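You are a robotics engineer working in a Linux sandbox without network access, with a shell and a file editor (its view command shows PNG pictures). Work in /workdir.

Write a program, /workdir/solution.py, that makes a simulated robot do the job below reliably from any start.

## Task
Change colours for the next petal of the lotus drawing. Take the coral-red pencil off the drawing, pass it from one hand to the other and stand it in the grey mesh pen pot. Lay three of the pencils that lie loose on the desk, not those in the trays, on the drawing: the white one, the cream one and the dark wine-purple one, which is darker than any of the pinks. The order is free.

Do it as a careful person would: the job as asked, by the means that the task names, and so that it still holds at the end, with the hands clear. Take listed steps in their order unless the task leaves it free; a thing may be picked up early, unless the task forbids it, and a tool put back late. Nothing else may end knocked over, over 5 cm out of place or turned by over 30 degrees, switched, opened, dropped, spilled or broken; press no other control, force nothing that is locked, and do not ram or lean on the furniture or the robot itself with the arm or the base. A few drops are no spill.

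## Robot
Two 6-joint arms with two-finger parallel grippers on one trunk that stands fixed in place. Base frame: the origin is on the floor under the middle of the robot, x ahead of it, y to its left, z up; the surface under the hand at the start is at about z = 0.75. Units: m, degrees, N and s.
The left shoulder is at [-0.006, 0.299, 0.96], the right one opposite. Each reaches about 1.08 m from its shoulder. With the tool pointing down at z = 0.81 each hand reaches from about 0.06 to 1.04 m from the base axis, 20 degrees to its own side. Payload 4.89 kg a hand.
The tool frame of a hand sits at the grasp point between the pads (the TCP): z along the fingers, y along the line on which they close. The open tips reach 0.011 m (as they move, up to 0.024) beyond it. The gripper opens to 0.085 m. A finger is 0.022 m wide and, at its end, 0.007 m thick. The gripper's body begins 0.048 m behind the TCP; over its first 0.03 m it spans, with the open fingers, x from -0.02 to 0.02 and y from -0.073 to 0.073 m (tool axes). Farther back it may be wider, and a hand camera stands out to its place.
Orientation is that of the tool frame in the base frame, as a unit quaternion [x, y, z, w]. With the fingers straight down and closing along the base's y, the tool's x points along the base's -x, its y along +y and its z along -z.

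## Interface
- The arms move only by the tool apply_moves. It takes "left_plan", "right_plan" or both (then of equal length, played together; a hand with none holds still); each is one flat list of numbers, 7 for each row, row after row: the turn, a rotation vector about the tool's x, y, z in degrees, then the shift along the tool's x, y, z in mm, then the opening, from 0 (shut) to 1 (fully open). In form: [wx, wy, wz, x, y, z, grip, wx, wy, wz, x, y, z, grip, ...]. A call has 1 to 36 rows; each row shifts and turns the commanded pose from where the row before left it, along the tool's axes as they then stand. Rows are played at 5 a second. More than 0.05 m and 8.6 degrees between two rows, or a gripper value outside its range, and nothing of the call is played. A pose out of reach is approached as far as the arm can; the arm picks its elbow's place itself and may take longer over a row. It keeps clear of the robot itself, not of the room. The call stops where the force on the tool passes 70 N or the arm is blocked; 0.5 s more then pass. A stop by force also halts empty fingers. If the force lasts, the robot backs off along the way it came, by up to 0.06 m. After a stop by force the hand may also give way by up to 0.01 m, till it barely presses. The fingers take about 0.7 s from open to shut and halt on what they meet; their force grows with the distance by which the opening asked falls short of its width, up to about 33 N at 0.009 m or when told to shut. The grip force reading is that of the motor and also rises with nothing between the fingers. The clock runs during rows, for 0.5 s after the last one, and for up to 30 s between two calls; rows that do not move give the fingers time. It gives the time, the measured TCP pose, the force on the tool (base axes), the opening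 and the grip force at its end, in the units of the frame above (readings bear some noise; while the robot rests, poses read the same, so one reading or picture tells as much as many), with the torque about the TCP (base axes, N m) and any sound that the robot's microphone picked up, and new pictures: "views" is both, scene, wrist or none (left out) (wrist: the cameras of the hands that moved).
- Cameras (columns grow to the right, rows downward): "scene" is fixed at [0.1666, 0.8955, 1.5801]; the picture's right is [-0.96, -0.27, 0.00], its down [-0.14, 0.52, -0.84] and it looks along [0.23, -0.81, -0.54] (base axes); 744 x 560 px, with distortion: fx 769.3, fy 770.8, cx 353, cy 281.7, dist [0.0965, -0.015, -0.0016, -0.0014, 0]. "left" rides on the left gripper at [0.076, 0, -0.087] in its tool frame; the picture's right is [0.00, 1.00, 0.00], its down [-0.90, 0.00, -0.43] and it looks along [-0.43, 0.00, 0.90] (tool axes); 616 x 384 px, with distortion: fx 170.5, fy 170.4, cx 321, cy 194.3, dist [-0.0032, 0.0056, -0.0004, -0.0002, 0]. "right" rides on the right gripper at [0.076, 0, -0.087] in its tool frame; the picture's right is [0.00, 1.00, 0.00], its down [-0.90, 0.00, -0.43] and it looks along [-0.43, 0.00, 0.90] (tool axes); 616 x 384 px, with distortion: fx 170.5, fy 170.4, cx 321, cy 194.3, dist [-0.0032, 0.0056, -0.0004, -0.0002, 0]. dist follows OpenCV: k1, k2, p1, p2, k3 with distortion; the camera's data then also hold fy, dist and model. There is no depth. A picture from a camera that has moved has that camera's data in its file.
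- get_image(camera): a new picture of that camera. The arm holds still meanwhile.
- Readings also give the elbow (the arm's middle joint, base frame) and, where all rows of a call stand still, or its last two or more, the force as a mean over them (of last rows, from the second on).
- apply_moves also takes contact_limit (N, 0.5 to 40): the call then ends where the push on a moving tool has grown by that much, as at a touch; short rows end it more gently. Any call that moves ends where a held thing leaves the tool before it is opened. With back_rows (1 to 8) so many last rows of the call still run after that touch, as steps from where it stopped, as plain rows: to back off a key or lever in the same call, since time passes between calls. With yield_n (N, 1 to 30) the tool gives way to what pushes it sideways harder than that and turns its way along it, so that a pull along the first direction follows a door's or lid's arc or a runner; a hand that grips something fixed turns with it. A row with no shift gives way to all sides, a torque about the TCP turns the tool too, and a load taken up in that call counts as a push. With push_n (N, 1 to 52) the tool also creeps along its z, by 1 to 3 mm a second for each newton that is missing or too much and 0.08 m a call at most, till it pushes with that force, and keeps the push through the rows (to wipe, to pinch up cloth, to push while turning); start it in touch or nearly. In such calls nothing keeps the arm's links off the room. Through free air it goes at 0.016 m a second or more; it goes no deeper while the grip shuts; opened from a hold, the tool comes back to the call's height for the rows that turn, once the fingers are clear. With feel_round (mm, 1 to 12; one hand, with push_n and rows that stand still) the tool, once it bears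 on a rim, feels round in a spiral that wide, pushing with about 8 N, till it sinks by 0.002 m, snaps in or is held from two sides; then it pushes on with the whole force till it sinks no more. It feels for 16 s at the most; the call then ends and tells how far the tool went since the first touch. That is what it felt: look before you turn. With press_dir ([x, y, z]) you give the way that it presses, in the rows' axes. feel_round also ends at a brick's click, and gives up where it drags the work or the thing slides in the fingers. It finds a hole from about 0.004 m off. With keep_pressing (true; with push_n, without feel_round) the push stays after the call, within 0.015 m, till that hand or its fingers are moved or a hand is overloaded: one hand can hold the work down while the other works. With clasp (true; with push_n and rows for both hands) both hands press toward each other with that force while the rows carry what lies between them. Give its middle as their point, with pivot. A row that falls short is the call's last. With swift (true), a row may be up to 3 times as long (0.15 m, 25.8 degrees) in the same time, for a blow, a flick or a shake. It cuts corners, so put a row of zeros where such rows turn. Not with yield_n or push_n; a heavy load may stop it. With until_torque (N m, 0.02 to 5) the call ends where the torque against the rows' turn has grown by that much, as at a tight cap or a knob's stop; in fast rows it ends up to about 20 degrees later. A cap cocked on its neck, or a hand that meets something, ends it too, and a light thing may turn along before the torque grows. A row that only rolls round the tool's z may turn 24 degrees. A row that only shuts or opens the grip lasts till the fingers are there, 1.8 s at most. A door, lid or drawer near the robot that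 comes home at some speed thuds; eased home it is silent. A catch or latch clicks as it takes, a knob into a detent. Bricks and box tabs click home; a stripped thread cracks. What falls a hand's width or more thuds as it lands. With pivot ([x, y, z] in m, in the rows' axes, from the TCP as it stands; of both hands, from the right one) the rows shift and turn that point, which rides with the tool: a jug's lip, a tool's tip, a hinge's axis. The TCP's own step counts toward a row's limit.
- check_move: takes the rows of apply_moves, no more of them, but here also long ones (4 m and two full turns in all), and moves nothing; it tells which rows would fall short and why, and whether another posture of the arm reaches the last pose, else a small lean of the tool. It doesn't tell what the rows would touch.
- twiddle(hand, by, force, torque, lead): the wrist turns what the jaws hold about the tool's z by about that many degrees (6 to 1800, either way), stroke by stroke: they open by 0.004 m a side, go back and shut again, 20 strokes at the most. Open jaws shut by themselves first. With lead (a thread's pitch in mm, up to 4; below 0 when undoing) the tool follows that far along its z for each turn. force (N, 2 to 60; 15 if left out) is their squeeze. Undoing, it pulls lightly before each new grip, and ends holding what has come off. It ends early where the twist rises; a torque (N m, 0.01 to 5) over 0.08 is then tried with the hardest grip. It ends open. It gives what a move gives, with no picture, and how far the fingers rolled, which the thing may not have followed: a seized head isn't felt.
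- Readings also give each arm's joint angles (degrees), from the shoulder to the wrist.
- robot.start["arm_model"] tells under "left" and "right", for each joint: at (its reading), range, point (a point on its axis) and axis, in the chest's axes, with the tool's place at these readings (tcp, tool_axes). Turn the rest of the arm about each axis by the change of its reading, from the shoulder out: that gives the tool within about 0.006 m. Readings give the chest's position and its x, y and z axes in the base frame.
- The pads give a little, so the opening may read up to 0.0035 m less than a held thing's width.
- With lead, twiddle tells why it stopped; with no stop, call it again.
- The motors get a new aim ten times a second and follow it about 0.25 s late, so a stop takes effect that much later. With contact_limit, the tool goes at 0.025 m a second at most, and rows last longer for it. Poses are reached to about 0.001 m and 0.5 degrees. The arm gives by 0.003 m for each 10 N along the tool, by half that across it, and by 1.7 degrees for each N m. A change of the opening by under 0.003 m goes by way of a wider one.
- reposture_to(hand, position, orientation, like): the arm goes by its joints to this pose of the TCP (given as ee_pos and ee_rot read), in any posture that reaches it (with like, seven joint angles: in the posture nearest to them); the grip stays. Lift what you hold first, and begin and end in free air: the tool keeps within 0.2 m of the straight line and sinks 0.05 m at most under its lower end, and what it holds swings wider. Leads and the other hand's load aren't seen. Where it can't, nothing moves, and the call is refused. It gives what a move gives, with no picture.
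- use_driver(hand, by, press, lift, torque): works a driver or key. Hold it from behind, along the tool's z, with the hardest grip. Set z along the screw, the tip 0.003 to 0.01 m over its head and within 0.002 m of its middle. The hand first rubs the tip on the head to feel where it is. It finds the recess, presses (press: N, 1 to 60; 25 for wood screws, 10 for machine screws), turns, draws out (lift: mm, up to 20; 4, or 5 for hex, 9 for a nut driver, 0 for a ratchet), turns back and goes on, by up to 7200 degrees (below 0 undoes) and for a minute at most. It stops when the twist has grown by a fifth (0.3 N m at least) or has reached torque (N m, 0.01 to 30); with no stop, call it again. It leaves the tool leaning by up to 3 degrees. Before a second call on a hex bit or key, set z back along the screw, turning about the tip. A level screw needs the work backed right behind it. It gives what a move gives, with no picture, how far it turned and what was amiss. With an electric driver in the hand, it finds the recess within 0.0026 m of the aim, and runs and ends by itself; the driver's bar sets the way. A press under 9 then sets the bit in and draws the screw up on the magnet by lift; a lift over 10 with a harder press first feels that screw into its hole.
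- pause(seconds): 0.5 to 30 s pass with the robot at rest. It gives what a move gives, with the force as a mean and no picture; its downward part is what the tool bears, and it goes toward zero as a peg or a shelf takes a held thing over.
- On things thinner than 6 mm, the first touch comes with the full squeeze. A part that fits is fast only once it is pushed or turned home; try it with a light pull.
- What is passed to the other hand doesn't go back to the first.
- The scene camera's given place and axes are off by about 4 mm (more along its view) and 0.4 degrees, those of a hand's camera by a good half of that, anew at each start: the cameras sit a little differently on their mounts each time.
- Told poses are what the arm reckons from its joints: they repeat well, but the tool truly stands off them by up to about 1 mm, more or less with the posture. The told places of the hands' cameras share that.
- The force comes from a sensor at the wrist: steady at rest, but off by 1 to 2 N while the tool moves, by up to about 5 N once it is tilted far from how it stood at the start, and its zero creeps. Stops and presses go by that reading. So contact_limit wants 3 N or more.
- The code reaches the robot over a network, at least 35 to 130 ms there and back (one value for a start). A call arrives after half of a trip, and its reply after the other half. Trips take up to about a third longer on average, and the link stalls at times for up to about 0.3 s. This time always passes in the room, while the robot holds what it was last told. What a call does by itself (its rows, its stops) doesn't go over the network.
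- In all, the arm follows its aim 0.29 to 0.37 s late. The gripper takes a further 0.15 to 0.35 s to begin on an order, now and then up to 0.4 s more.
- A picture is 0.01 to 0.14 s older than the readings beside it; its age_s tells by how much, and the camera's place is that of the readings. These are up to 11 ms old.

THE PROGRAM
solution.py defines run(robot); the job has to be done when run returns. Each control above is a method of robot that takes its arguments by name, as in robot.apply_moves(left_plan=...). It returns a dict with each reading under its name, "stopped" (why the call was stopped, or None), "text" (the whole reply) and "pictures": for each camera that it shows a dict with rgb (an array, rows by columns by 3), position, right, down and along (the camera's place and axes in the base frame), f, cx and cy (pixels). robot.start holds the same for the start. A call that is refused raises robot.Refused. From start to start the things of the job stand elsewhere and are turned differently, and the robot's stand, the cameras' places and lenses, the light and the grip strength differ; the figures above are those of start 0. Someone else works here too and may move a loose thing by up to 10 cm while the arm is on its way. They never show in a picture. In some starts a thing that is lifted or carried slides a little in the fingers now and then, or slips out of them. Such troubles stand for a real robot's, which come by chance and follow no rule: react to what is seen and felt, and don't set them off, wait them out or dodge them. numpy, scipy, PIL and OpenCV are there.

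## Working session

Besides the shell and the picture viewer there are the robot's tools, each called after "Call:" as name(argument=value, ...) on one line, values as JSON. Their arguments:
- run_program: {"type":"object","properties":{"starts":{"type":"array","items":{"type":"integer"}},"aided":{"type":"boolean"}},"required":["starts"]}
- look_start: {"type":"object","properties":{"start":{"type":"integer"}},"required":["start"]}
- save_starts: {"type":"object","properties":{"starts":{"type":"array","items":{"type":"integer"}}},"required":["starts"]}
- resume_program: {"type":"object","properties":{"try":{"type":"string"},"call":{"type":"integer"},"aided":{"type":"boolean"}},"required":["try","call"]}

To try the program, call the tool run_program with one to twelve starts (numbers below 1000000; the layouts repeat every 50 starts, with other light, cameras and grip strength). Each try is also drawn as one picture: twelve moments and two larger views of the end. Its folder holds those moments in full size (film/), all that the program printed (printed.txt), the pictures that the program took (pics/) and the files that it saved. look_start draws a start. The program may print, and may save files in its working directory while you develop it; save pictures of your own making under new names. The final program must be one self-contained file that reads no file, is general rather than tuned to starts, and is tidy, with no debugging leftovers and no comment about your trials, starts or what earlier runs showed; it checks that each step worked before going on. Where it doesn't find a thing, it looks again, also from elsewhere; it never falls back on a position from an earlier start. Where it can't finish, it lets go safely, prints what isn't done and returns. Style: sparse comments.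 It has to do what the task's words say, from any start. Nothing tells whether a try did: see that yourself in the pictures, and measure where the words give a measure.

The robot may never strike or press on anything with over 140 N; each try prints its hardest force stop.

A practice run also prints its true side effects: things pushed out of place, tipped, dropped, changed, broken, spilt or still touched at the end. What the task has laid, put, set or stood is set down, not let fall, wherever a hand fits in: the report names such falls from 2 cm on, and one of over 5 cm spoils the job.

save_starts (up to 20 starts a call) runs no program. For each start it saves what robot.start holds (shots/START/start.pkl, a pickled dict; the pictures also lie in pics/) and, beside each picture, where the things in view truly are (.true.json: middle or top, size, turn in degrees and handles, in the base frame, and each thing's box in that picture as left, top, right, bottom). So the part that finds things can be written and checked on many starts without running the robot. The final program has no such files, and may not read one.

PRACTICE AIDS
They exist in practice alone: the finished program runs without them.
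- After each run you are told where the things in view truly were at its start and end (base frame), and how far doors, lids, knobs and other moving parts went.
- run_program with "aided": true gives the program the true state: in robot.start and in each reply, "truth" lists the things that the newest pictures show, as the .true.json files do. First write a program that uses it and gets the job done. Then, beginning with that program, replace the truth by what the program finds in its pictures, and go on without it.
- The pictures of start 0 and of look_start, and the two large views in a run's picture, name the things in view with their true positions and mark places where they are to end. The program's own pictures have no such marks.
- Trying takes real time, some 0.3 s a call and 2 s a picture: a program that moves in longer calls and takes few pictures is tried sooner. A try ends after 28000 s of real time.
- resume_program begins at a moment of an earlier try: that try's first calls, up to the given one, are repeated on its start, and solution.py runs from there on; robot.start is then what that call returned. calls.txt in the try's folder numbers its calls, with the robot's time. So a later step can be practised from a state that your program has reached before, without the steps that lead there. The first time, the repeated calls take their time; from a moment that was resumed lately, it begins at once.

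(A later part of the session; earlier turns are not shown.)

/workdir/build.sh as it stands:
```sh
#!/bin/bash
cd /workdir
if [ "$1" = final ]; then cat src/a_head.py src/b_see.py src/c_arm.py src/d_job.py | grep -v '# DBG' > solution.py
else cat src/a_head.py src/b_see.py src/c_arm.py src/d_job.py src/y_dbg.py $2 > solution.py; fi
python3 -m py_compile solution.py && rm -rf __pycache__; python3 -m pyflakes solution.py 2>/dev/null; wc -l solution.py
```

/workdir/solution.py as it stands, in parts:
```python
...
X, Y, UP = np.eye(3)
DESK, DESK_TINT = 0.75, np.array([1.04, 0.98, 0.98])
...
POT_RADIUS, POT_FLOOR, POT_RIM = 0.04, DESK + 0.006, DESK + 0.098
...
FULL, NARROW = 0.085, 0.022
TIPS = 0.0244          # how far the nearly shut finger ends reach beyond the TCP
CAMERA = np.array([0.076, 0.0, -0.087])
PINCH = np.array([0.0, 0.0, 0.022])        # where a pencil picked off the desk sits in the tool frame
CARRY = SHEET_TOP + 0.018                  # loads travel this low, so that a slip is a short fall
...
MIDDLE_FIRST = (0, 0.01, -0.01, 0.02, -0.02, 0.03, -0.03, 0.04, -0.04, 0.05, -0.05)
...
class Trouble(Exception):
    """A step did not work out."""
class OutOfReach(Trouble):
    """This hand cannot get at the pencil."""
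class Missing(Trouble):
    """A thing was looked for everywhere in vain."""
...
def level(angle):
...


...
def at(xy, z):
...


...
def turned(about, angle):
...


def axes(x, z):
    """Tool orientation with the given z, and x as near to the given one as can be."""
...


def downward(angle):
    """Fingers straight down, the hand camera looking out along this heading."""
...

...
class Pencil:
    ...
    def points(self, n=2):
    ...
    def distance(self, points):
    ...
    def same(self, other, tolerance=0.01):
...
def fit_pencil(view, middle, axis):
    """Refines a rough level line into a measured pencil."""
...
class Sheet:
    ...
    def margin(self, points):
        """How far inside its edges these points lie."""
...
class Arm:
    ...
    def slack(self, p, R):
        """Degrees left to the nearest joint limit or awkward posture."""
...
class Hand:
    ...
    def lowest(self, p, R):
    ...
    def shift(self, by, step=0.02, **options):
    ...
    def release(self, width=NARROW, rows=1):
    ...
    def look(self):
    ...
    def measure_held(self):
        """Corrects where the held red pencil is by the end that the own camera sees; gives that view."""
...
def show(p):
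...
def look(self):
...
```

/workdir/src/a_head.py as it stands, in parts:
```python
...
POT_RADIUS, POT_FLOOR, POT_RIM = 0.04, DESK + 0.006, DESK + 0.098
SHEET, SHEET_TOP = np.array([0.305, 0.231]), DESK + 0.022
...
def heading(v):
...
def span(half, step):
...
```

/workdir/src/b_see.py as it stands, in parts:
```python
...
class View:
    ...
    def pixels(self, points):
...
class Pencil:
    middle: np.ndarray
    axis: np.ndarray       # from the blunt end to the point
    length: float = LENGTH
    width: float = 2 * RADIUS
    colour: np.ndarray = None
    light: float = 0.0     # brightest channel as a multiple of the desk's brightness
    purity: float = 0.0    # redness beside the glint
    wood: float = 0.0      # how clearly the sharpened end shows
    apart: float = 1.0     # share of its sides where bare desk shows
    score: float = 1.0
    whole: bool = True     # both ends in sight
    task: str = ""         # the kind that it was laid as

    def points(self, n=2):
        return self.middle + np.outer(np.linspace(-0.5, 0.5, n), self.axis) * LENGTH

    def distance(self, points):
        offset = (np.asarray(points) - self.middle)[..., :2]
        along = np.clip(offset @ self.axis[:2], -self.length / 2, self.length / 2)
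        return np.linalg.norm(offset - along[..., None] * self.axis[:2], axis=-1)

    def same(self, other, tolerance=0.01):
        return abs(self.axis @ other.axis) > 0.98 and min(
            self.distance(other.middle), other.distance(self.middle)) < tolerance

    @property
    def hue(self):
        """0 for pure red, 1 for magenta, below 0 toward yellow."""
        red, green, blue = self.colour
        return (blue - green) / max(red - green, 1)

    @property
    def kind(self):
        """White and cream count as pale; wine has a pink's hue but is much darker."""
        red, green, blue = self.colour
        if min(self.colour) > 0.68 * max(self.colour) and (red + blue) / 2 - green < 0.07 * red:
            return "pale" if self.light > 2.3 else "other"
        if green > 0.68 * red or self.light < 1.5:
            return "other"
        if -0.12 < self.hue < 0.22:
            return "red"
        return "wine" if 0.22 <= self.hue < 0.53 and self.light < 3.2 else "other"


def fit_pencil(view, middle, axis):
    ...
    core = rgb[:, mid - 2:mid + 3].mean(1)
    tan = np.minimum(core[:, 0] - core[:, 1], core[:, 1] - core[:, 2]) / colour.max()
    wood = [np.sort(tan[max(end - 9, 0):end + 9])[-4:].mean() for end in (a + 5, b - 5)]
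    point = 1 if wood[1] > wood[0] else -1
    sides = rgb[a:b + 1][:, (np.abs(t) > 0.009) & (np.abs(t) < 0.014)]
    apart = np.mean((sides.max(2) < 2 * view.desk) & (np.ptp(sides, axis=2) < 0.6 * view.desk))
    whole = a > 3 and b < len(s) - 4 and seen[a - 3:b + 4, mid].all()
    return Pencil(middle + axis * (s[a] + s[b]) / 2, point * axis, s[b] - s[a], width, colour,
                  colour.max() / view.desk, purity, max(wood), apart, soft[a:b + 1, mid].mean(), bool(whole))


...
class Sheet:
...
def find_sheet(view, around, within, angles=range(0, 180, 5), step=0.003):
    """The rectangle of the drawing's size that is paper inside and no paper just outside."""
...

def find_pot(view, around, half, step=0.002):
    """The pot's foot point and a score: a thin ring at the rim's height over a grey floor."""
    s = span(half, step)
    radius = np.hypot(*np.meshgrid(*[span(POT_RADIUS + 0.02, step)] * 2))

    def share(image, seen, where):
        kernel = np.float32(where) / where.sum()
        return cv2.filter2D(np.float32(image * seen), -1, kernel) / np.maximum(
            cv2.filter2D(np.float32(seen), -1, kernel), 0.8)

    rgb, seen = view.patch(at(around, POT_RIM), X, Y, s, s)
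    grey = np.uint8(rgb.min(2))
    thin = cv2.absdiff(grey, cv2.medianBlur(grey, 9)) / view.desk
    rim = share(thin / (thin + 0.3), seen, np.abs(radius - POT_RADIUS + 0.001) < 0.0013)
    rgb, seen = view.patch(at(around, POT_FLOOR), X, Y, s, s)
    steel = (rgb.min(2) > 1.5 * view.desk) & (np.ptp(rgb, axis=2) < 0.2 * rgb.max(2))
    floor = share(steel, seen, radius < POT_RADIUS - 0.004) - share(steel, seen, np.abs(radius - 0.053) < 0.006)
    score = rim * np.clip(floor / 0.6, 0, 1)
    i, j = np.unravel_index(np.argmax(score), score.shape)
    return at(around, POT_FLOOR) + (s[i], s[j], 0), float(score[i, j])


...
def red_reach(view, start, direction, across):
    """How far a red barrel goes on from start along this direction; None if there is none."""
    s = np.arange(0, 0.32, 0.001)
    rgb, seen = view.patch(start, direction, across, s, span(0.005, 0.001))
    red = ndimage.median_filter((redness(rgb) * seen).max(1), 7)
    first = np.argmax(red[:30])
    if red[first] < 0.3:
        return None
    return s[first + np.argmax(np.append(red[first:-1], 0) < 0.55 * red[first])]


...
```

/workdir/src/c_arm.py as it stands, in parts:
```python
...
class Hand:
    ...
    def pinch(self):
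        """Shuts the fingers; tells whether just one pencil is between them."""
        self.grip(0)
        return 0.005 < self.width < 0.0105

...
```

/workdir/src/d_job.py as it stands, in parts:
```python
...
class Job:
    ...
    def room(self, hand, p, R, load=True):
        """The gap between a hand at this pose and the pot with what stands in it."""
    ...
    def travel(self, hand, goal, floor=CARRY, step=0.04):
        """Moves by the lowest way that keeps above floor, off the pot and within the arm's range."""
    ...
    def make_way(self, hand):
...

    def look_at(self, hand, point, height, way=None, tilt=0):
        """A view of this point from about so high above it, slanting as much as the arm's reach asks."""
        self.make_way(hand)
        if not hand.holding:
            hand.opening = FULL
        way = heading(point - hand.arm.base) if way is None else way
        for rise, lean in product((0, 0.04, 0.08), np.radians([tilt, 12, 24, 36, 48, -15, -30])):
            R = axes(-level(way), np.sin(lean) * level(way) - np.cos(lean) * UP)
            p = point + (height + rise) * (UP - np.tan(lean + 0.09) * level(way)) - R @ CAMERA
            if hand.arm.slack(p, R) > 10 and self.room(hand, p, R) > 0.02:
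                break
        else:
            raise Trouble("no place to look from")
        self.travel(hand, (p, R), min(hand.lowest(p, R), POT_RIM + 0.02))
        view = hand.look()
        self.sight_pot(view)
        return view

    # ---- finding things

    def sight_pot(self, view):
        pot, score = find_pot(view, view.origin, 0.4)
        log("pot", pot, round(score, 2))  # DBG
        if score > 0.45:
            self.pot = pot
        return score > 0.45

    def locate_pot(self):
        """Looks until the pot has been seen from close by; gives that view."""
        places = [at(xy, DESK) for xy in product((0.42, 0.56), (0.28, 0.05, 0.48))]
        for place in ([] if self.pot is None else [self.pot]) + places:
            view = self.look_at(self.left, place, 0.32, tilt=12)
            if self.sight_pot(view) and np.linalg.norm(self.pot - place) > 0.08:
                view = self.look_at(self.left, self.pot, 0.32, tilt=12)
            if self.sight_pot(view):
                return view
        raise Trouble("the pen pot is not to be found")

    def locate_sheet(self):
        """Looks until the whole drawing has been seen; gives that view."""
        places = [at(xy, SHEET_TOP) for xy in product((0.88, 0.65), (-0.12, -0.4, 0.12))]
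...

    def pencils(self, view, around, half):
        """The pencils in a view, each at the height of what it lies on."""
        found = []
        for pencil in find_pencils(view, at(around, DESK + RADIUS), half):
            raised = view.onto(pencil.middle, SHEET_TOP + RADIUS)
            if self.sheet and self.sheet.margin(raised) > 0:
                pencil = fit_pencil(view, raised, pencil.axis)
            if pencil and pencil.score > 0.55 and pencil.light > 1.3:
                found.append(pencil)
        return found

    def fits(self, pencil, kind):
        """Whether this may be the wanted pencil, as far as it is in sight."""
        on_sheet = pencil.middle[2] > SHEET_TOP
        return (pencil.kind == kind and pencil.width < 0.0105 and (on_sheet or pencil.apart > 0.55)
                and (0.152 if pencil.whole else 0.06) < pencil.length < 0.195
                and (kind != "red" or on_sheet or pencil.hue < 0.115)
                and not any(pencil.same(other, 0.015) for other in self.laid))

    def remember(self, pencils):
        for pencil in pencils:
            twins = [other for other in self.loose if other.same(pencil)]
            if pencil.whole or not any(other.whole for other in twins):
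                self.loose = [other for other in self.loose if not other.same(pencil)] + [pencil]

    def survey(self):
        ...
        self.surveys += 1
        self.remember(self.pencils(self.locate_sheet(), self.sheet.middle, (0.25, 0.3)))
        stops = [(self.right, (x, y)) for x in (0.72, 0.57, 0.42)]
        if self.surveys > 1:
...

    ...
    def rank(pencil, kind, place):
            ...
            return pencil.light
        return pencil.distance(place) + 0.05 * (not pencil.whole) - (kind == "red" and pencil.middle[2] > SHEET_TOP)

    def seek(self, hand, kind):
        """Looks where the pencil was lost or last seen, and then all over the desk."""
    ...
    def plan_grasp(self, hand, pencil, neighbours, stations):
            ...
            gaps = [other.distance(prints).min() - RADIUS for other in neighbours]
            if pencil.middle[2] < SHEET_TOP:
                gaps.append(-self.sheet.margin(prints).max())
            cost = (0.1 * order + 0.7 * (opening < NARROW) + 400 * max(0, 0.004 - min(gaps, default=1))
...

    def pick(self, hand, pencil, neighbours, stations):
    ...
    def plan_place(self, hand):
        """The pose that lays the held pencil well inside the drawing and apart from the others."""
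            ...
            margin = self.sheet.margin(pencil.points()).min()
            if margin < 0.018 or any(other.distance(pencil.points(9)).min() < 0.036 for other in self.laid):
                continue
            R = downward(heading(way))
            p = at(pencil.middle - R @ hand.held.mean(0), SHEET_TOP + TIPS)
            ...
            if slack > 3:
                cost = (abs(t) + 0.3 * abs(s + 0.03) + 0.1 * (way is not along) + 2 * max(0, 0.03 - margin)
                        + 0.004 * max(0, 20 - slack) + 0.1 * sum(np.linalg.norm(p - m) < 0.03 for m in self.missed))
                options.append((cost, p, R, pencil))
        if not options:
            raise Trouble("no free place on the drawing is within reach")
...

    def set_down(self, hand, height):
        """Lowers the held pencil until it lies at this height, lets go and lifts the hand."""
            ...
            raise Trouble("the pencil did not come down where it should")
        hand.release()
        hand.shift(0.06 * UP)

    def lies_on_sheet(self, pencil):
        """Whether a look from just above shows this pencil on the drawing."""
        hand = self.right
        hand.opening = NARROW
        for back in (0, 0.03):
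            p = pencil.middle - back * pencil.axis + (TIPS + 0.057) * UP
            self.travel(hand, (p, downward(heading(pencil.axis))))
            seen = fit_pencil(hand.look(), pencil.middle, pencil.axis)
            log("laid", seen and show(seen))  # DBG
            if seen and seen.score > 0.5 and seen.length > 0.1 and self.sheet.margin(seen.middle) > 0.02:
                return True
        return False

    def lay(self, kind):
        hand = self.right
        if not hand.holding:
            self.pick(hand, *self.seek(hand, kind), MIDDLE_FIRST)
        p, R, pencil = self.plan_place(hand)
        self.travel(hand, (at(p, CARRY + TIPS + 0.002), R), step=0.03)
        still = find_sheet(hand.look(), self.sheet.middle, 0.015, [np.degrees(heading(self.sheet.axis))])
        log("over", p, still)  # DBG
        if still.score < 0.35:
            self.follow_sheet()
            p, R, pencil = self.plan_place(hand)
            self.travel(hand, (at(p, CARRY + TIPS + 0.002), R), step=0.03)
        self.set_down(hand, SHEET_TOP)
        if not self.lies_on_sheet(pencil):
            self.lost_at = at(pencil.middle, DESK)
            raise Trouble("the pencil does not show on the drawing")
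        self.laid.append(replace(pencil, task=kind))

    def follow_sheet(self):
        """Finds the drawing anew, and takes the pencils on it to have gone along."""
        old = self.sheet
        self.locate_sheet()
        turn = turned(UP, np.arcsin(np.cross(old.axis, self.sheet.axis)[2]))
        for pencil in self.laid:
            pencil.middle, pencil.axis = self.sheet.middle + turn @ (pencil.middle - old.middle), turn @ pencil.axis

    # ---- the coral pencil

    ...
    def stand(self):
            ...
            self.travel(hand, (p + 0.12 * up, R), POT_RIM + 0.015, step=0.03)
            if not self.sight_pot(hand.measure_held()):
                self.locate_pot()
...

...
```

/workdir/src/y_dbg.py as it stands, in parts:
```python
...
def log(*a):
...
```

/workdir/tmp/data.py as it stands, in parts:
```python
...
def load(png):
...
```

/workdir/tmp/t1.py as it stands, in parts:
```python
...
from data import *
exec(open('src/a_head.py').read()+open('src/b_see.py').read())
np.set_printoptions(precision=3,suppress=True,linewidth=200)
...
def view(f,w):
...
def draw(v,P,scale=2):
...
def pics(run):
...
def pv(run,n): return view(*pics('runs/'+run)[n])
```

```bash
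cd /workdir && grep -h "^laid" runs/00[78]_*/log.txt | awk '{print $2,$(NF-9),$(NF-8),$(NF-7),$(NF-1),$NF}' | tr '\n' ';' | cut -c1-3500; echo; grep -h TROUBLE runs/00[78]_*/log.txt | cut -d' ' -f3- | sort | uniq -c; grep -h "^over" runs/008*/log.txt | sed 's/.*score=//' | cut -c1-4 | tr '\n' ' '; grep -B8 -A12 "TROUBLE" runs/008_start1/log.txt | cut -c1-170 | head -50
```

```text
pale L154 w5.5 c[167 s0.73 W;pale L158 w6.5 c[139 s0.78 W;wine L168 w7.5 c[103 s0.92 W;pale L162 w5.0 c[155 s0.71 W;pale L160 w6.5 c[150 s0.79 W;wine L168 w7.5 c[109 s0.91 W;pale L169 w5.0 c[160 s0.74 W;pale L166 w7.5 c[168 s0.75 W;pale L172 w5.0 c[156 s0.76 W;pale L162 w8.5 c[148 s0.78 W;wine L176 w8.0 c[98 s0.91 W;pale L176 w5.5 c[154 s0.74 W;pale L165 w6.5 c[148 s0.78 W;wine L177 w8.0 c[93 s0.91 W;pale L156 w6.0 c[133 s0.74 W;pale L174 w6.0 c[125 s0.81 W;wine L173 w7.5 c[93 s0.91 W;pale L164 w5.5 c[142 s0.71 W;pale L170 w5.5 c[134 s0.81 W;wine L173 w7.5 c[84 s0.92 W;pale L165 w5.5 c[165 s0.72 W;pale L159 w6.5 c[135 s0.80 W;wine L170 w7.5 c[89 s0.91 W;pale L165 w4.5 c[145 s0.75 W;pale L155 w7.5 c[132 s0.80 W;wine L170 w7.5 c[91 s0.91 W;pale L170 w5.0 c[137 s0.74 W;pale L178 w6.5 c[126 s0.83 W;wine L172 w7.5 c[93 s0.91 W;pale L170 w5.5 c[139 s0.73 W;pale L178 w6.0 c[151 s0.82 W;wine L172 w7.5 c[100 s0.91 W;pale L165 w5.0 c[158 s0.74 W;pale L171 w7.0 c[133 s0.82 W;wine L176 w8.0 c[107 s0.91 W;pale L165 w5.0 c[148 s0.69 W;pale L171 w6.0 c[130 s0.82 W;wine L177 w8.0 c[93 s0.92 W;pale L170 w5.5 c[134 s0.75 W;pale L183 w7.5 c[139 s0.82 W;wine L180 w8.0 c[92 s0.91 W;pale L171 w6.5 c[150 s0.70 W;pale L186 w7.0 c[133 s0.83 W;wine L180 w8.0 c[91 s0.92 W;pale L164 w4.5 c[142 s0.77 W;pale L162 w7.0 c[140 s0.82 W;pale L166 w4.5 c[154 s0.76 W;pale L164 w6.0 c[127 s0.82 W;pale L162 w5.0 c[148 s0.78 W;pale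 L162 w6.0 c[139 s0.84 W;pale L164 w5.0 c[146 s0.79 W;pale L159 w8.0 c[133 s0.82 W;wine L173 w8.0 c[97 s0.91 W;pale L170 w5.5 c[163 s0.73 W;pale L159 w6.5 c[136 s0.81 W;wine L173 w8.0 c[101 s0.92 W;pale L165 w5.5 c[141 s0.73 W;pale L178 w6.5 c[130 s0.82 W;wine L170 w7.5 c[93 s0.91 W;pale L166 w5.5 c[140 s0.73 W;pale L177 w7.5 c[132 s0.82 W;wine L170 w7.5 c[89 s0.90 W;pale L99 w9.0 c[236 s0.50 W;

     14 no free place on the drawing is within reach
     10 the drawing is not to be found
      1 the pencil does not show on the drawing
      1 the pencil slipped out of the right hand
     14 the pot is out of reach
0.29 0.36 0.31 0.29 0.30 0.31 0.27 0.31 0.31 0.31 0.31 0.35 0.49 0.57 0.49 0.59 0.60 0.51 0.43 0.48 0.37 0.44 0.51 0.34 0.30 0.41 0.40 0.66 0.63 0.39 0.44 0.35 0.55 0.57 0.50 0.43 0.42 0.62 0.35 0.51 0.49 0.40 0.48 0.49 0.34 0.42   near red [ 0.831 -0.325  0.754] 3° L200 w9.0 c[105  22  24] h0.03 l3.82 a0.61 s0.81 part False
  near red [ 0.95  -0.287  0.754] -156° L114 w8.0 c[106  21  24] h0.03 l3.88 a0.48 s0.78 W False
  near red [ 0.901 -0.414  0.754] 93° L176 w13.0 c[76  5  7] h0.03 l2.76 a0.58 s0.56 W False
PIC 9 right 32.2 0.022 [ 0.8301 -0.2184  0.8365]
aim red [ 0.829 -0.219  0.776] -105° L164 w8.0 c[194  57  66] h0.07 l4.90 a0.26 s0.87 W [ 0.8294 -0.2186  0.7964] 0.022
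stop 36.1 stopped in row 11 (right hand): the force on the tool changed by as much as was asked; the commanded pose now lies on the row's li 0.0853 0.022
touch [ 0.0002 -0.0001  0.0008]
stop 42.6 stopped in row 10 (right hand): the held thing left the tool; the commanded pose is now the measured one 0.0853 0.0
TROUBLE 42.6 the pencil slipped out of the right hand
PIC 10 right 48.6 0.0853 [ 0.6479 -0.1513  0.9629]
pot [ 0.8575 -0.3726  0.756 ] 0.21
  near red [ 0.655 -0.131  0.754] -89° L166 w7.0 c[209 100 108] h0.07 l4.42 a1.00 s0.87 W True
  near red [ 0.607 -0.122  0.754] 89° L166 w7.0 c[184  57  76] h0.15 l3.88 a0.91 s0.85 W False
  near red [ 0.818 -0.329  0.754] 3° L162 w10.0 c[165  35  39] h0.03 l3.49 a0.53 s0.67 part False
PIC 11 right 50.5 0.0853 [ 0.7058 -0.1059  0.8877]
pot [ 0.7186 -0.045   0.756 ] 0.25
  near red [ 0.655 -0.129  0.754] 91° L168 w6.0 c[192  63  72] h0.07 l5.40 a1.00 s0.91 W True
  near red [ 0.607 -0.121  0.754] 89° L166 w5.5 c[169  35  58] h0.17 l4.78 a0.95 s0.89 W False
PIC 12 right 53.9 0.0216 [ 0.6546 -0.1296  0.814 ]
aim red [ 0.655 -0.13   0.754] 91° L166 w6.0 c[172  35  45] h0.07 l5.99 a1.00 s0.92 W [ 0.655  -0.1291  0.7744] 0.022
stop 57.9 stopped in row 11 (right hand): the force on the tool changed by as much as was asked; the commanded pose now lies on the row's li 0.0853 0.0216awk: cmd. line:1: (FILENAME=- FNR=64) fatal: attempt to access field -7
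```

```bash
cd /workdir && grep -l "does not show" runs/008*/log.txt; f=$(grep -l "does not show" runs/008*/log.txt); grep -B12 -A14 "does not show" $f | cut -c1-170; grep -h "^pot" runs/008*/log.txt | wc -l
```

```text
runs/008_start5/log.txt
PIC 15 right 86.6 0.0224 [ 0.3515 -0.2695  0.8146]
aim pale [ 0.351 -0.265  0.754] -89° L177 w7.5 c[239 257 265] h7.40 l3.20 a1.00 s0.88 W [ 0.3516 -0.269   0.7744] 0.022
stop 90.4 stopped in row 11 (right hand): the force on the tool changed by as much as was asked; the commanded pose now lies on the row's li 0.0851 0.0224
touch [ 0.0007  0.0002 -0.0003]
PIC 16 right 98.7 0.0076 [ 0.8208 -0.0784  0.8166]
over [ 0.8205 -0.0772  0.7964] Sheet(middle=array([ 0.847, -0.072,  0.772]), axis=array([0.9816, 0.1908, 0.    ]), score=0.43292641239106916)
stop 101.9 stopped in row 12 (right hand): the force on the tool changed by as much as was asked; the commanded pose now lies on the row's li 0.0851 0.0076
down 0.0010999999999999899 0.0076
PIC 17 right 105.9 0.0215 [ 0.8207 -0.0765  0.8581]
laid pale [ 0.83  -0.074  0.776] -172° L99 w9.0 c[236 212 195] h-0.73 l5.24 a0.00 s0.50 W
PIC 18 right 106.8 0.0215 [ 0.7902 -0.0831  0.8565]
laid None
TROUBLE 106.8 the pencil does not show on the drawing
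PIC 19 right 111.6 0.0851 [ 0.8657 -0.0574  0.9625]
pot [ 0.8683 -0.3141  0.756 ] 0.28
  near red [ 0.841 -0.282  0.754] -177° L186 w7.5 c[164  36  38] h0.02 l3.58 a0.52 s0.73 part False
  near red [ 1.049 -0.299  0.754] 113° L176 w11.5 c[199  40  44] h0.02 l4.35 a0.50 s0.71 part False
PIC 20 right 113.5 0.0851 [ 0.8756 -0.0646  0.909 ]
pot [0.9714 0.0034 0.756 ] 0.3
  near pale [ 0.881 -0.119  0.776] 10° L82 w5.0 c[176 162 128] h-2.39 l4.26 a0.00 s0.79 W False
  near red [ 1.051 -0.301  0.754] -67° L180 w11.0 c[189  37  41] h0.03 l4.57 a0.59 s0.74 part False
PIC 21 right 116.0 0.0215 [ 0.8244 -0.088   0.8361]
aim pale [ 0.827 -0.087  0.776] 11° L166 w5.5 c[164 149 144] h-0.34 l4.06 a0.00 s0.78 W [ 0.8244 -0.0879  0.7964] 0.022
stop 119.6 stopped in row 10 (right hand): the force on the tool changed by as much as was asked; the commanded pose now lies on the row's li 0.0851 0.0215
touch [0.0002 0.0001 0.0009]
PIC 22 right 124.4 0.0079 [ 0.8208 -0.0768  0.8165]
over [ 0.8205 -0.0772  0.7964] Sheet(middle=array([ 0.847, -0.078,  0.772]), axis=array([0.9781, 0.2079, 0.    ]), score=0.4284988138545686)
376
```

```bash
cd /workdir && cat > tmp/t9.py <<'EOF'
from t1 import *
ims=[]
for n in (16,17,18,19,20,21):
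    v=pv('008_start5',n); ims.append(v.rgb[:,:,::-1].clip(0,255).astype(np.uint8))
cv2.imwrite('tmp/a.png',np.vstack([np.hstack(ims[i:i+2]) for i in (0,2,4)]))
EOF
python3 tmp/t9.py
```

```text
(no output)
```

View /workdir/tmp/a.png

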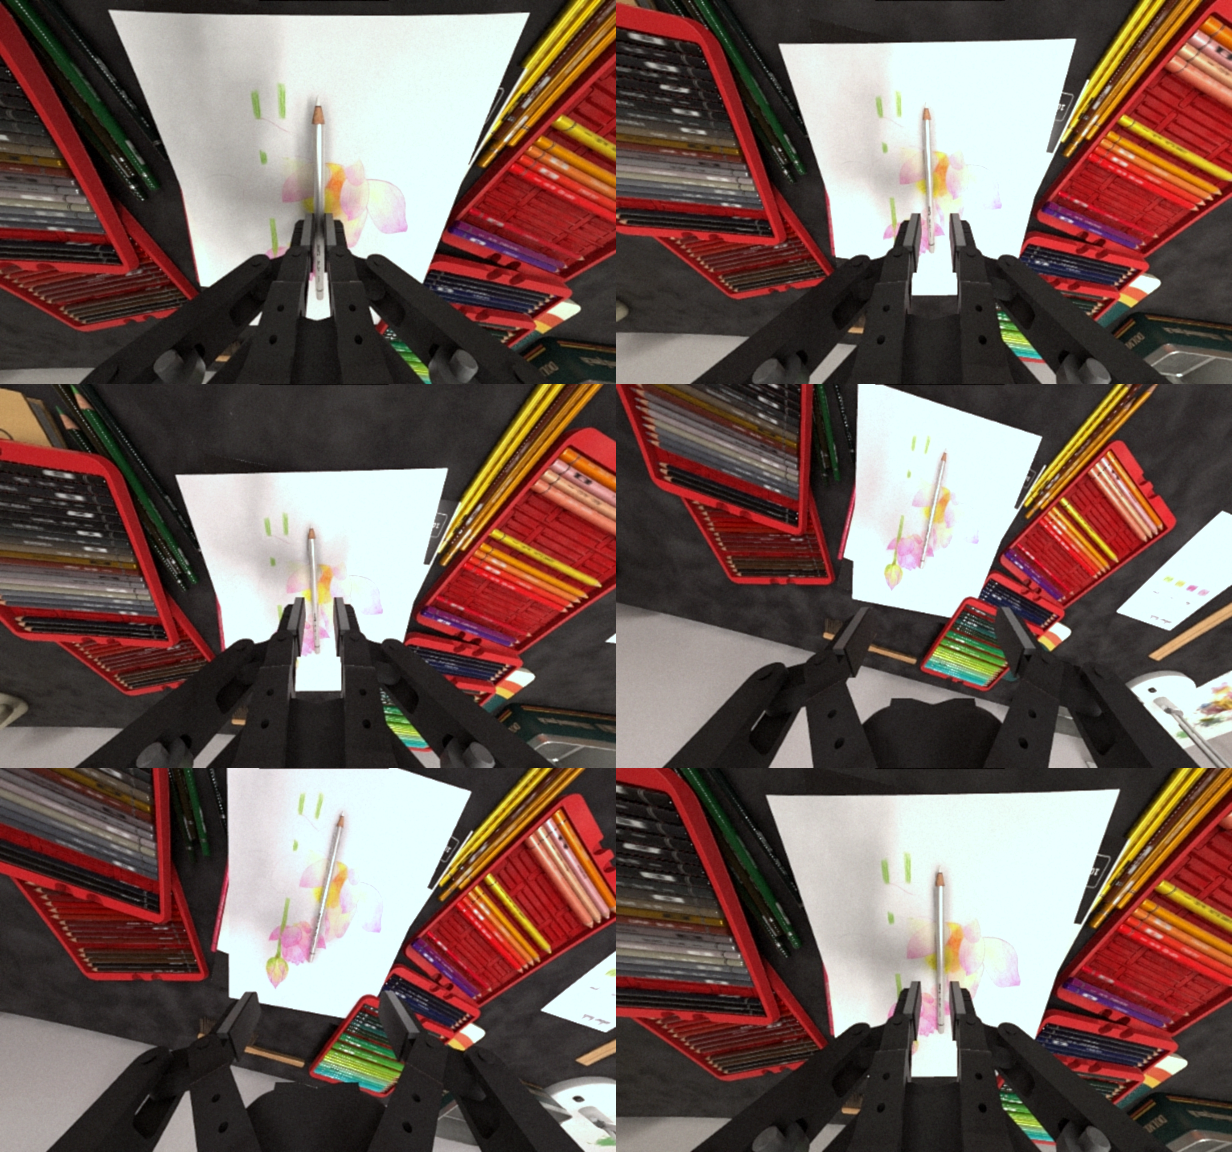

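```bash
cd /workdir && cp -r src tmp/src_v008 && python3 - <<'EOF'
def sub(f, pairs):
    s=open(f).read()
    for a,b in pairs:
        assert s.count(a)==1,(f,a,s.count(a))
        s=s.replace(a,b)
    open(f,'w').write(s)
sub('src/b_see.py',[
("    wood: float = 0.0      # how clearly the sharpened end shows\n",""),
("colour.max() / view.desk, purity, max(wood), apart,","colour.max() / view.desk, purity, apart,"),
('''        if green > 0.68 * red or self.light < 1.5:
            return "other"
        if -0.12 < self.hue < 0.22:
            return "red"
        return "wine" if 0.22 <= self.hue < 0.53 and self.light < 3.2 else "other"
''','''        if green > 0.68 * red or self.light < 1.5 or self.purity < 0.28:
            return "other"
        if -0.12 < self.hue < 0.22:
            return "red"
        return "wine" if 0.22 <= self.hue < 0.53 and (self.light < 3.2 or self.raised) else "other"
'''),
('''    @property
    def hue(self):''','''    @property
    def raised(self):
        return self.middle[2] > SHEET_TOP

    @property
    def hue(self):'''),
('''    score = rim * np.clip(floor / 0.6, 0, 1)
''','''    score = rim * np.clip(floor / 0.6, 0, 1) * (np.hypot(s[:, None], s) <= within)
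'''),
("def find_pot(view, around, half, step=0.002):","def find_pot(view, around, within, step=0.002):"),
("    s = span(half, step)\n    radius","    s = span(within + POT_RADIUS + 0.02, step)\n    radius"),
('''    """How far a red barrel goes on from start along this direction; None if there is none."""''',
 '''    """How far a red barrel goes on from start along this direction; None if its end is not in sight."""'''),
('''    if red[first] < 0.3:
        return None
    return s[first + np.argmax(np.append(red[first:-1], 0) < 0.55 * red[first])]
''','''    last = first + np.argmax(np.append(red[first:-1], 0) < 0.55 * red[first])
    return s[last] if red[first] > 0.3 and seen[last:last + 4, 5].all() else None
'''),
])
sub('src/c_arm.py',[("0.005 < self.width < 0.0105","0.005 < self.width < 0.0095")])
EOF
grep -h "^down" runs/008*/log.txt | awk '{print $3}' | sort | uniq -c
cat > tmp/t10.py <<'EOF'
from t1 import *
import collections
res=collections.defaultdict(list)
for run in sorted(glob.glob('runs/00[78]_*')):
    st=int(run.split('start')[1]); T={}
    for j in glob.glob(f'shots/{st}/pics/*.true.json'):
        for t in json.load(open(j))['things']: T[t['name']]=t
    pot=[t for k,t in T.items() if 'pot' in k]
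    if not pot: print(run,'nopot'); continue
    c=np.array(pot[0]['centre'])
    for n,(f,w) in list(pics(run).items())[:30]:
        v=view(f,w)
        p,s=find_pot(v,v.origin,0.32)
        d=np.linalg.norm((c-v.origin)[:2]); e=np.linalg.norm((p-c)[:2])
        res['true' if e<0.012 else 'false'].append((s,d,e,st,n,v.origin[2],w))
        if e>=0.012 and d<0.22: print('miss',st,n,round(s,2),round(d,2),round(e,3),round(v.origin[2],2),w)
t=np.array(res['true']); f=np.array(res['false'])
for lo,hi in((0,0.1),(0.1,0.15),(0.15,0.22),(0.22,0.33)):
    m=(t[:,1]>=lo)&(t[:,1]<hi); print(lo,hi,m.sum(),np.percentile(t[m,0],[0,5,25,50,100]),'err',np.percentile(t[m,2],[50,100]))
print(np.sort(f[:,0])[-10:]); print(t[np.argsort(t[:,0])[:8]])
EOF
python3 tmp/t10.py
```

```text
      6 0.0075
     18 0.0076
     11 0.0077
      1 0.0079
      1 0.008
miss 1 14 0.07 0.2 0.52 1.04 0.0454
miss 5 10 0.14 0.22 0.506 1.04 0.0452
miss 5 25 0.11 0.18 0.03 0.9 0.0215
0 0.1 28 [0.425 0.635 0.661 0.681 0.736] err [0.003 0.006]
0.1 0.15 23 [0.62  0.632 0.651 0.667 0.773] err [0.004 0.006]
0.15 0.22 13 [0.292 0.367 0.518 0.718 0.782] err [0.003 0.01 ]
0.22 0.33 14 [0.112 0.122 0.189 0.537 0.733] err [0.004 0.01 ]
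[0.37  0.372 0.372 0.374 0.378 0.379 0.39  0.395 0.396 0.502]
[[ 0.112  0.234  0.002  6.    17.     0.974  0.085]
 [ 0.127  0.277  0.01   2.    17.     0.975  0.085]
 [ 0.127  0.273  0.003 14.    18.     0.973  0.085]
 [ 0.144  0.266  0.005  8.    18.     0.974  0.085]
 [ 0.292  0.196  0.01   1.    23.     0.902  0.022]
 [ 0.324  0.254  0.004 24.    11.     1.08   0.085]
 [ 0.417  0.218  0.003  3.    25.     1.081  0.085]
 [ 0.425  0.06   0.001  0.    11.     1.042  0.045]]
```

```bash
cd /workdir && cat >> tmp/t10.py <<'EOF'
print(f[np.argsort(-f[:,0])[:4]])
k=f[np.argmax(f[:,0])]
run=glob.glob(f'runs/00[78]_start{int(k[3])}')[0]
v=view(*pics(run)[int(k[4])]); p,s=find_pot(v,v.origin,0.32); print(p,v.origin)
im=draw(v,[],2); u,w,_=v.pixels(p); cv2.circle(im,(int(2*u),int(2*w)),20,(0,255,0),1); cv2.imwrite('tmp/a.png',im)
EOF
python3 tmp/t10.py | tail -6
```

```text
 [ 0.425  0.06   0.001  0.    11.     1.042  0.045]]
[[ 0.502  0.399  0.514  0.    29.     1.103  0.007]
 [ 0.396  0.749  0.922 17.     8.     0.997  0.085]
 [ 0.395  0.43   0.594 24.    13.     0.996  0.085]
 [ 0.39   0.554  0.712 10.     7.     0.996  0.085]]
[ 0.96  -0.048  0.756] [ 0.784 -0.156  1.103]
```

View /workdir/tmp/a.png

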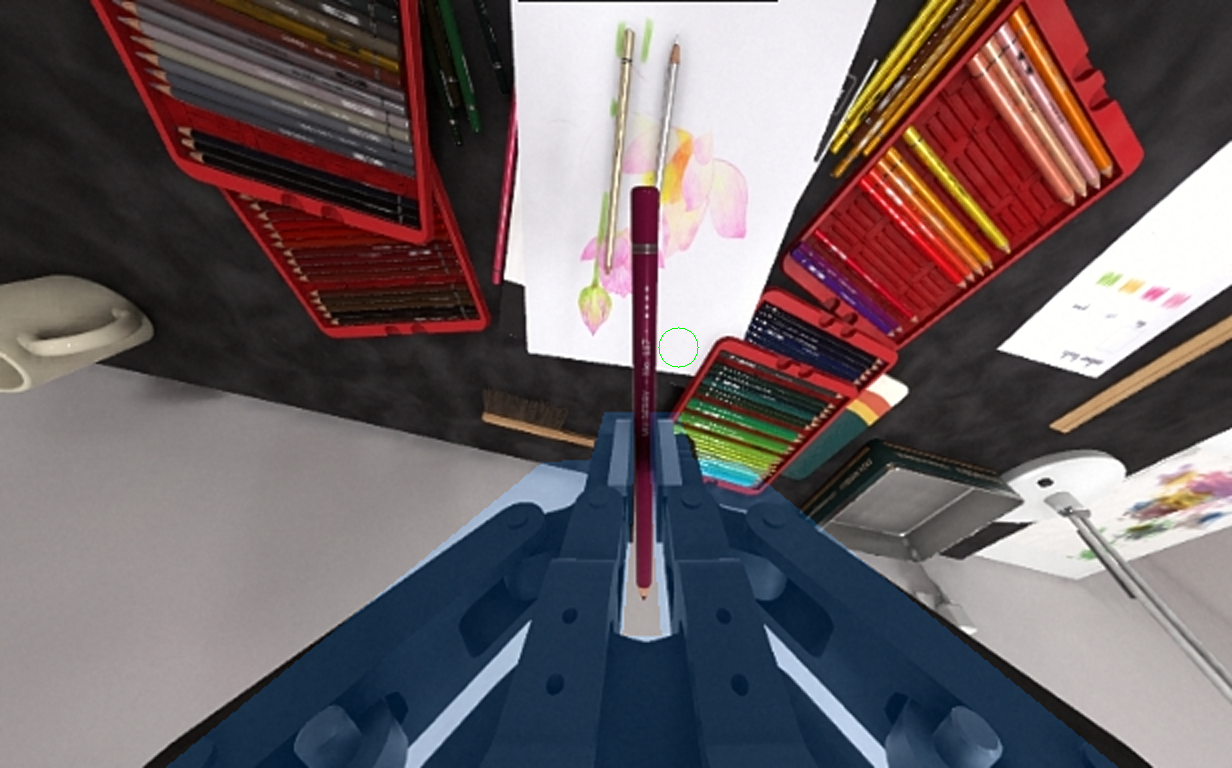

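```bash
cd /workdir && cat > tmp/t11.py <<'EOF'
from t1 import *
import re
for run in sorted(glob.glob('runs/00[78]_*')):
    L=open(run+'/log.txt').read().split('\n'); P=pics(run); n=None; sh=None; out=[]
    for l in L:
        if l.startswith('PIC'): n=int(l.split()[1])
        if l.startswith('sheet') and sh is None:
            x=[float(a) for a in re.findall(r'-?\d+\.\d*',l)]; sh=Sheet(np.array(x[:3]),np.array(x[3:6]),x[6])
        if l.startswith('over'):
            v=view(*P[n]); t=time.time(); s=find_sheet(v,sh.middle,0.12,np.degrees(heading(sh.axis))+np.arange(-30,31,5))
            out.append('(%.0f %.0f %.0f° %.2f)'%(*(1000*(s.middle-sh.middle)[:2]),np.degrees(heading(s.axis)-heading(sh.axis)),s.score))
    print(run[9:],*out[:6])
print(time.time()-t)
EOF
python3 tmp/t11.py
```

```text
start2 (0 0 -1° 0.58) (0 0 0° 0.59) (0 0 -2° 0.55)
start0 (-12 -12 -7° 0.30) (-6 3 3° 0.36) (-6 -12 -3° 0.31) (-18 -9 -10° 0.30) (-18 -9 -10° 0.30) (-6 -12 -3° 0.31)
start1 (-6 -3 0° 0.48) (-6 -3 1° 0.56) (-6 -6 -3° 0.49)
start10 (0 0 0° 0.59) (0 0 -1° 0.59) (0 0 -2° 0.52)
start13 (-3 3 1° 0.44) (-3 3 1° 0.49) (0 -6 -3° 0.37)
start14 (-3 0 0° 0.45) (-3 0 1° 0.52) (-12 -9 -10° 0.37)
start17 (-6 6 4° 0.31) (-6 9 2° 0.42) (-3 -12 -4° 0.41)
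start21 (3 0 0° 0.67) (3 -3 -1° 0.64)
start24 (0 0 0° 0.40) (0 3 1° 0.44) (0 -9 -7° 0.36)
start3 (0 0 -1° 0.55) (0 3 0° 0.57) (0 0 -2° 0.51)
start5 (-3 0 1° 0.44) (-3 -6 2° 0.43) (-3 -6 1° 0.62) (0 -12 -2° 0.36)
start6 (-6 0 1° 0.52) (-6 6 2° 0.50) (-9 -6 -7° 0.42)
start8 (-3 0 0° 0.48) (-3 6 1° 0.50) (-12 -6 -9° 0.38) (-3 6 1° 0.43)
0.052721261978149414
```

```bash
cd /workdir && cat > tmp/sub.py <<'EOF'
def sub(f, pairs):
    s=open(f).read()
    for a,b in pairs:
        assert s.count(a)==1,(f,a,s.count(a))
        s=s.replace(a,b)
    open(f,'w').write(s)
def between(f,a,b,new):
    s=open(f).read(); i=s.index(a); j=s.index(b,i)
    open(f,'w').write(s[:i]+new+s[j:])
EOF
PYTHONPATH=tmp python3 - <<'EOF'
from sub import *
f='src/d_job.py'
between(f,"    def look_at(","    def pencils(",'''    def look_at(self, hand, point, height, way=None, tilt=0):
        """A view of this point from about so high above it, slanting as much as the arm's reach asks."""
        self.make_way(hand)
        if not hand.holding:
            hand.opening = FULL
        way = heading(point - hand.arm.base) if way is None else way
        for rise, lean in product((0, 0.04, 0.08), np.radians([tilt, 12, 24, 36, -15, -30])):
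            R = axes(-level(way), np.sin(lean) * level(way) - np.cos(lean) * UP)
            p = point + (height + rise) * (UP - np.tan(1.25 * lean + 0.09) * level(way)) - R @ CAMERA
            if hand.arm.slack(p, R) > 10 and self.room(hand, p, R) > 0.02:
                break
        else:
            raise OutOfReach(f"the {hand.side} hand has no place to look from")
        self.travel(hand, (p, R), min(hand.lowest(p, R), POT_RIM + 0.02))
        view = hand.look()
        if self.pot is not None:
            self.sight_pot(view, self.pot, 0.14)
        return view

    # ---- finding things

    def sight_pot(self, view, around, within):
        """Notes the pot's place if this view shows it clearly; tells whether it does."""
        pot, score = find_pot(view, around, within)
        log("pot", pot, round(score, 2))  # DBG
        clear = score > 0.5 and np.linalg.norm((pot - view.origin)[:2]) < 0.32
        if clear:
            self.pot = pot
        return clear

    def locate_pot(self):
        """Looks until the pot has been seen from close by; gives that view."""
        places = [at(xy, DESK) for xy in product((0.45, 0.57), (0.28, 0.06, 0.46, -0.15))]
        for place in ([] if self.pot is None else [self.pot]) + places:
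            for _ in range(2):
                view = self.look_at(self.left, place, 0.32, tilt=12)
                pot, score = find_pot(view, place, 0.25)
                log("locate", pot, round(score, 2))  # DBG
                if score > 0.5 and np.linalg.norm(pot - place) < 0.08:
                    self.pot = pot
                    return view
                if score < 0.35:
                    break
                place = pot
        raise Missing("the pen pot is not to be found")

    def note_sheet(self, sheet):
        """Takes the drawing's new place, and the pencils on it to have gone along."""
        old, self.sheet = self.sheet, sheet
        if old and np.linalg.norm(sheet.middle - old.middle) > 0.02:
            turn = turned(UP, np.arcsin(np.cross(old.axis, sheet.axis)[2]))
            for pencil in self.laid:
                pencil.middle, pencil.axis = sheet.middle + turn @ (pencil.middle - old.middle), turn @ pencil.axis

    def locate_sheet(self):
        """Looks until the whole drawing has been seen; gives that view."""
        places = [at(xy, SHEET_TOP) for xy in product((0.88, 0.65), (-0.12, -0.4, 0.12))]
        for place in ([self.sheet.middle] if self.sheet else []) + places:
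            for height in (0.36, 0.42):
                view = self.look_at(self.right, place, height)
                sheet = find_sheet(view, place, 0.25)
                log("sheet", sheet)  # DBG
                if sheet.score > 0.55 and np.linalg.norm(sheet.middle - place) < 0.1:
                    self.note_sheet(sheet)
                    return view
                if sheet.score < 0.35:
                    break
                place = sheet.middle
        raise Missing("the drawing is not to be found")

''')
between(f,"    def fits(","    def remember(",'''    def fits(self, pencil, kind):
        """Whether this may be the wanted pencil, as far as it is in sight."""
        if pencil.kind != kind or any(pencil.same(other, 0.012) for other in self.laid):
            return False
        shortest = 0.06 if not pencil.whole else 0.135 if pencil.width < 0.009 else 0.155
        if pencil.width > 0.0105 or not shortest < pencil.length < 0.195:
            return False
        # Off the drawing it has to lie loose, and a red one be coral rather than carmine or a tray's rim.
        return pencil.raised or pencil.apart > 0.55 and (kind != "red" or 0.035 < pencil.hue < 0.11 and pencil.light > 3.3)

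''')
sub(f,[
("- (kind == \"red\" and pencil.middle[2] > SHEET_TOP)","- (kind == \"red\" and pencil.raised)"),
("            if pencil.middle[2] < SHEET_TOP:\n","            if not pencil.raised:\n"),
('''            if margin < 0.018 or any(other.distance(pencil.points(9)).min() < 0.036 for other in self.laid):
                continue
''','''            gap = min((other.distance(pencil.points(9)).min() for other in self.laid), default=1)
            if margin < 0.008 or gap < 0.026:
                continue
'''),
('''                cost = (abs(t) + 0.3 * abs(s + 0.03) + 0.1 * (way is not along) + 2 * max(0, 0.03 - margin)
                        + 0.004 * max(0, 20 - slack) + 0.1 * sum(np.linalg.norm(p - m) < 0.03 for m in self.missed))
''','''                cost = (abs(t) + 0.3 * abs(s + 0.03) + 0.1 * (way is not along) + 2 * max(0, 0.03 - margin)
                        + 3 * max(0, 0.036 - gap) + 0.004 * max(0, 20 - slack)
                        + 0.1 * sum(np.linalg.norm(p - place) < 0.03 for place in self.missed))
'''),
('''        hand.release()
        hand.shift(0.06 * UP)
''','''        hand.shift(0.0015 * UP)
        hand.release()
        hand.shift(0.06 * UP)
'''),
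("            if not self.sight_pot(hand.measure_held()):","            if not self.sight_pot(hand.measure_held(), self.pot, 0.14):"),
("        self.follow_sheet()\n        self.laid =","        self.locate_sheet()\n        self.laid ="),
])
between(f,"    def lies_on_sheet(","    # ---- the coral pencil",'''    def lies_on_sheet(self, pencil):
        """Whether a look from just above shows this pencil on the drawing; notes where exactly."""
        hand = self.right
        hand.opening = NARROW
        for back, height in ((0, 0.057), (0.03, 0.04)):
            p = pencil.middle - back * pencil.axis + (TIPS + height) * UP
            self.travel(hand, (p, downward(heading(pencil.axis))))
            view, across = hand.look(), np.cross(UP, pencil.axis)
            for aside in (0, 0.007, -0.007, 0.014, -0.014):
                seen = fit_pencil(view, pencil.middle + aside * across, pencil.axis)
                log("laid", aside, seen and show(seen))  # DBG
                if (seen and seen.score > 0.55 and seen.length > 0.1 and self.sheet.margin(seen.middle) > 0.015
                        and not any(seen.same(other) for other in self.laid if other is not pencil)):
                    pencil.middle, pencil.axis = seen.middle, seen.axis * np.sign(seen.axis @ pencil.axis)
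                    return True
        return False

    def lay(self, kind):
        hand = self.right
        if not hand.holding:
            self.pick(hand, *self.seek(hand, kind), MIDDLE_FIRST)
        for _ in range(3):
            p, R, pencil = self.plan_place(hand)
            self.travel(hand, (at(p, CARRY + TIPS + 0.002), R), step=0.03)
            sheet = find_sheet(hand.look(), self.sheet.middle, 0.12, np.degrees(heading(self.sheet.axis)) + span(30, 5))
            log("over", p, sheet)  # DBG
            if sheet.score < 0.18:
                self.locate_sheet()
            elif np.linalg.norm(sheet.middle - self.sheet.middle) > 0.03:
                self.note_sheet(sheet)
            else:
                break
        else:
            raise Trouble("the drawing does not show under the hand")
        self.set_down(hand, SHEET_TOP)
        if not self.lies_on_sheet(pencil):
            self.lost_at = at(pencil.middle, DESK)
            raise Trouble("the pencil does not show on the drawing")
        self.laid.append(replace(pencil, task=kind))

''')
EOF
./build.sh dev
cat > tmp/t12.py <<'EOF'
import pickle,sys,json,glob
exec(open('solution.py').read())
def log(*a): pass
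class Rb: pass
rb=Rb(); rb.start=pickle.load(open('shots/21/start.pkl','rb'))
for dx,dy in product((0,0.05,0.1),(-0.05,0,0.05)):
    job=Job(rb); job.sheet=Sheet(np.array([0.846+dx,-0.122+dy,0.772]),level(np.radians(10)),1); h=job.right
    out=[]
    for st in (0,0.02,-0.03):
        job.laid=[]; o=''
        h.held=PINCH+np.outer(np.array([-0.086,0.086])-st,X)
        for k in range(3):
            try: p,R,pen=job.plan_place(h)
            except Trouble: o+=' NONE'; break
            job.laid.append(pen); d=pen.middle-job.sheet.middle
            o+=' (%.0f %.0f %s m%.0f sl%.0f)'%(1000*d@job.sheet.axis,1000*d@np.cross(UP,job.sheet.axis),'A' if pen.axis@job.sheet.axis>.9 else 'X',1000*job.sheet.margin(pen.points()).min(),h.arm.slack(p,R))
        print(dx,dy,st,o)
EOF
python3 tmp/t12.py
```

```text
1090 solution.py
0 -0.05 0  (-30 -0 A m37 sl60) (-30 -40 A m37 sl60) (-30 40 A m37 sl59)
0 -0.05 0.02  (-30 -0 A m37 sl62) (-30 -40 A m37 sl63) (-30 40 A m37 sl62)
0 -0.05 -0.03  (-30 -0 A m37 sl55) (-30 -40 A m37 sl56) (-30 40 A m37 sl53)
0 0 0  (-30 -0 A m37 sl57) (-30 -40 A m37 sl58) (-30 40 A m37 sl56)
0 0 0.02  (-30 -0 A m37 sl60) (-30 -40 A m37 sl61) (-30 40 A m37 sl59)
0 0 -0.03  (-30 -0 A m37 sl50) (-30 -40 A m37 sl52) (-30 40 A m37 sl47)
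0 0.05 0  (-30 0 A m37 sl53) (-30 -40 A m37 sl56) (-30 40 A m37 sl50)
0 0.05 0.02  (-30 0 A m37 sl57) (-30 -40 A m37 sl59) (-30 40 A m37 sl56)
0 0.05 -0.03  (-30 0 A m37 sl44) (-30 -40 A m37 sl47) (-30 40 A m37 sl40)
0.05 -0.05 0  (-30 -0 A m37 sl50) (-30 -40 A m37 sl51) (-30 40 A m37 sl48)
0.05 -0.05 0.02  (-30 -0 A m37 sl56) (-30 -40 A m37 sl56) (-30 40 A m37 sl54)
0.05 -0.05 -0.03  (-30 -0 A m37 sl39) (-30 -40 A m37 sl40) (-30 40 A m37 sl37)
0.05 0 0  (-30 -0 A m37 sl44) (-30 -40 A m37 sl46) (-30 40 A m37 sl41)
0.05 0 0.02  (-30 -0 A m37 sl51) (-30 -40 A m37 sl53) (-30 40 A m37 sl48)
0.05 0 -0.03  (-30 -0 A m37 sl32) (-30 -40 A m37 sl35) (-30 40 A m37 sl28)
0.05 0.05 0  (-30 0 A m37 sl37) (-30 -40 A m37 sl40) (-30 40 A m37 sl33)
0.05 0.05 0.02  (-30 0 A m37 sl45) (-30 -40 A m37 sl47) (-30 40 A m37 sl41)
0.05 0.05 -0.03  (-40 -0 A m27 sl28) (-30 -40 A m37 sl27) (-40 30 A m27 sl24)
0.1 -0.05 0  (-30 -0 A m37 sl31) (-30 -40 A m37 sl32) (-30 40 A m37 sl28)
0.1 -0.05 0.02  (-30 -0 A m37 sl40) (-30 -40 A m37 sl41) (-30 40 A m37 sl37)
0.1 -0.05 -0.03  (-50 0 A m16 sl25) (-50 -40 A m16 sl27) (-50 40 A m17 sl22)
0.1 0 0  (-40 -0 A m27 sl28) (-30 -40 A m37 sl25) (-40 40 A m27 sl24)
0.1 0 0.02  (-30 -0 A m37 sl33) (-30 -40 A m37 sl35) (-30 40 A m37 sl29)
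0.1 0 -0.03  (-50 -20 A m16 sl17) (-50 -60 A m16 sl20) (-50 -90 A m17 sl22)
0.1 0.05 0  (-50 0 A m16 sl23) (-40 -40 A m27 sl22) (-40 -80 A m27 sl26)
0.1 0.05 0.02  (-30 0 A m37 sl23) (-30 -40 A m37 sl28) (-40 40 A m27 sl24)
0.1 0.05 -0.03  (-50 0 X m30 sl27) (-90 -0 X m30 sl39) NONE
```

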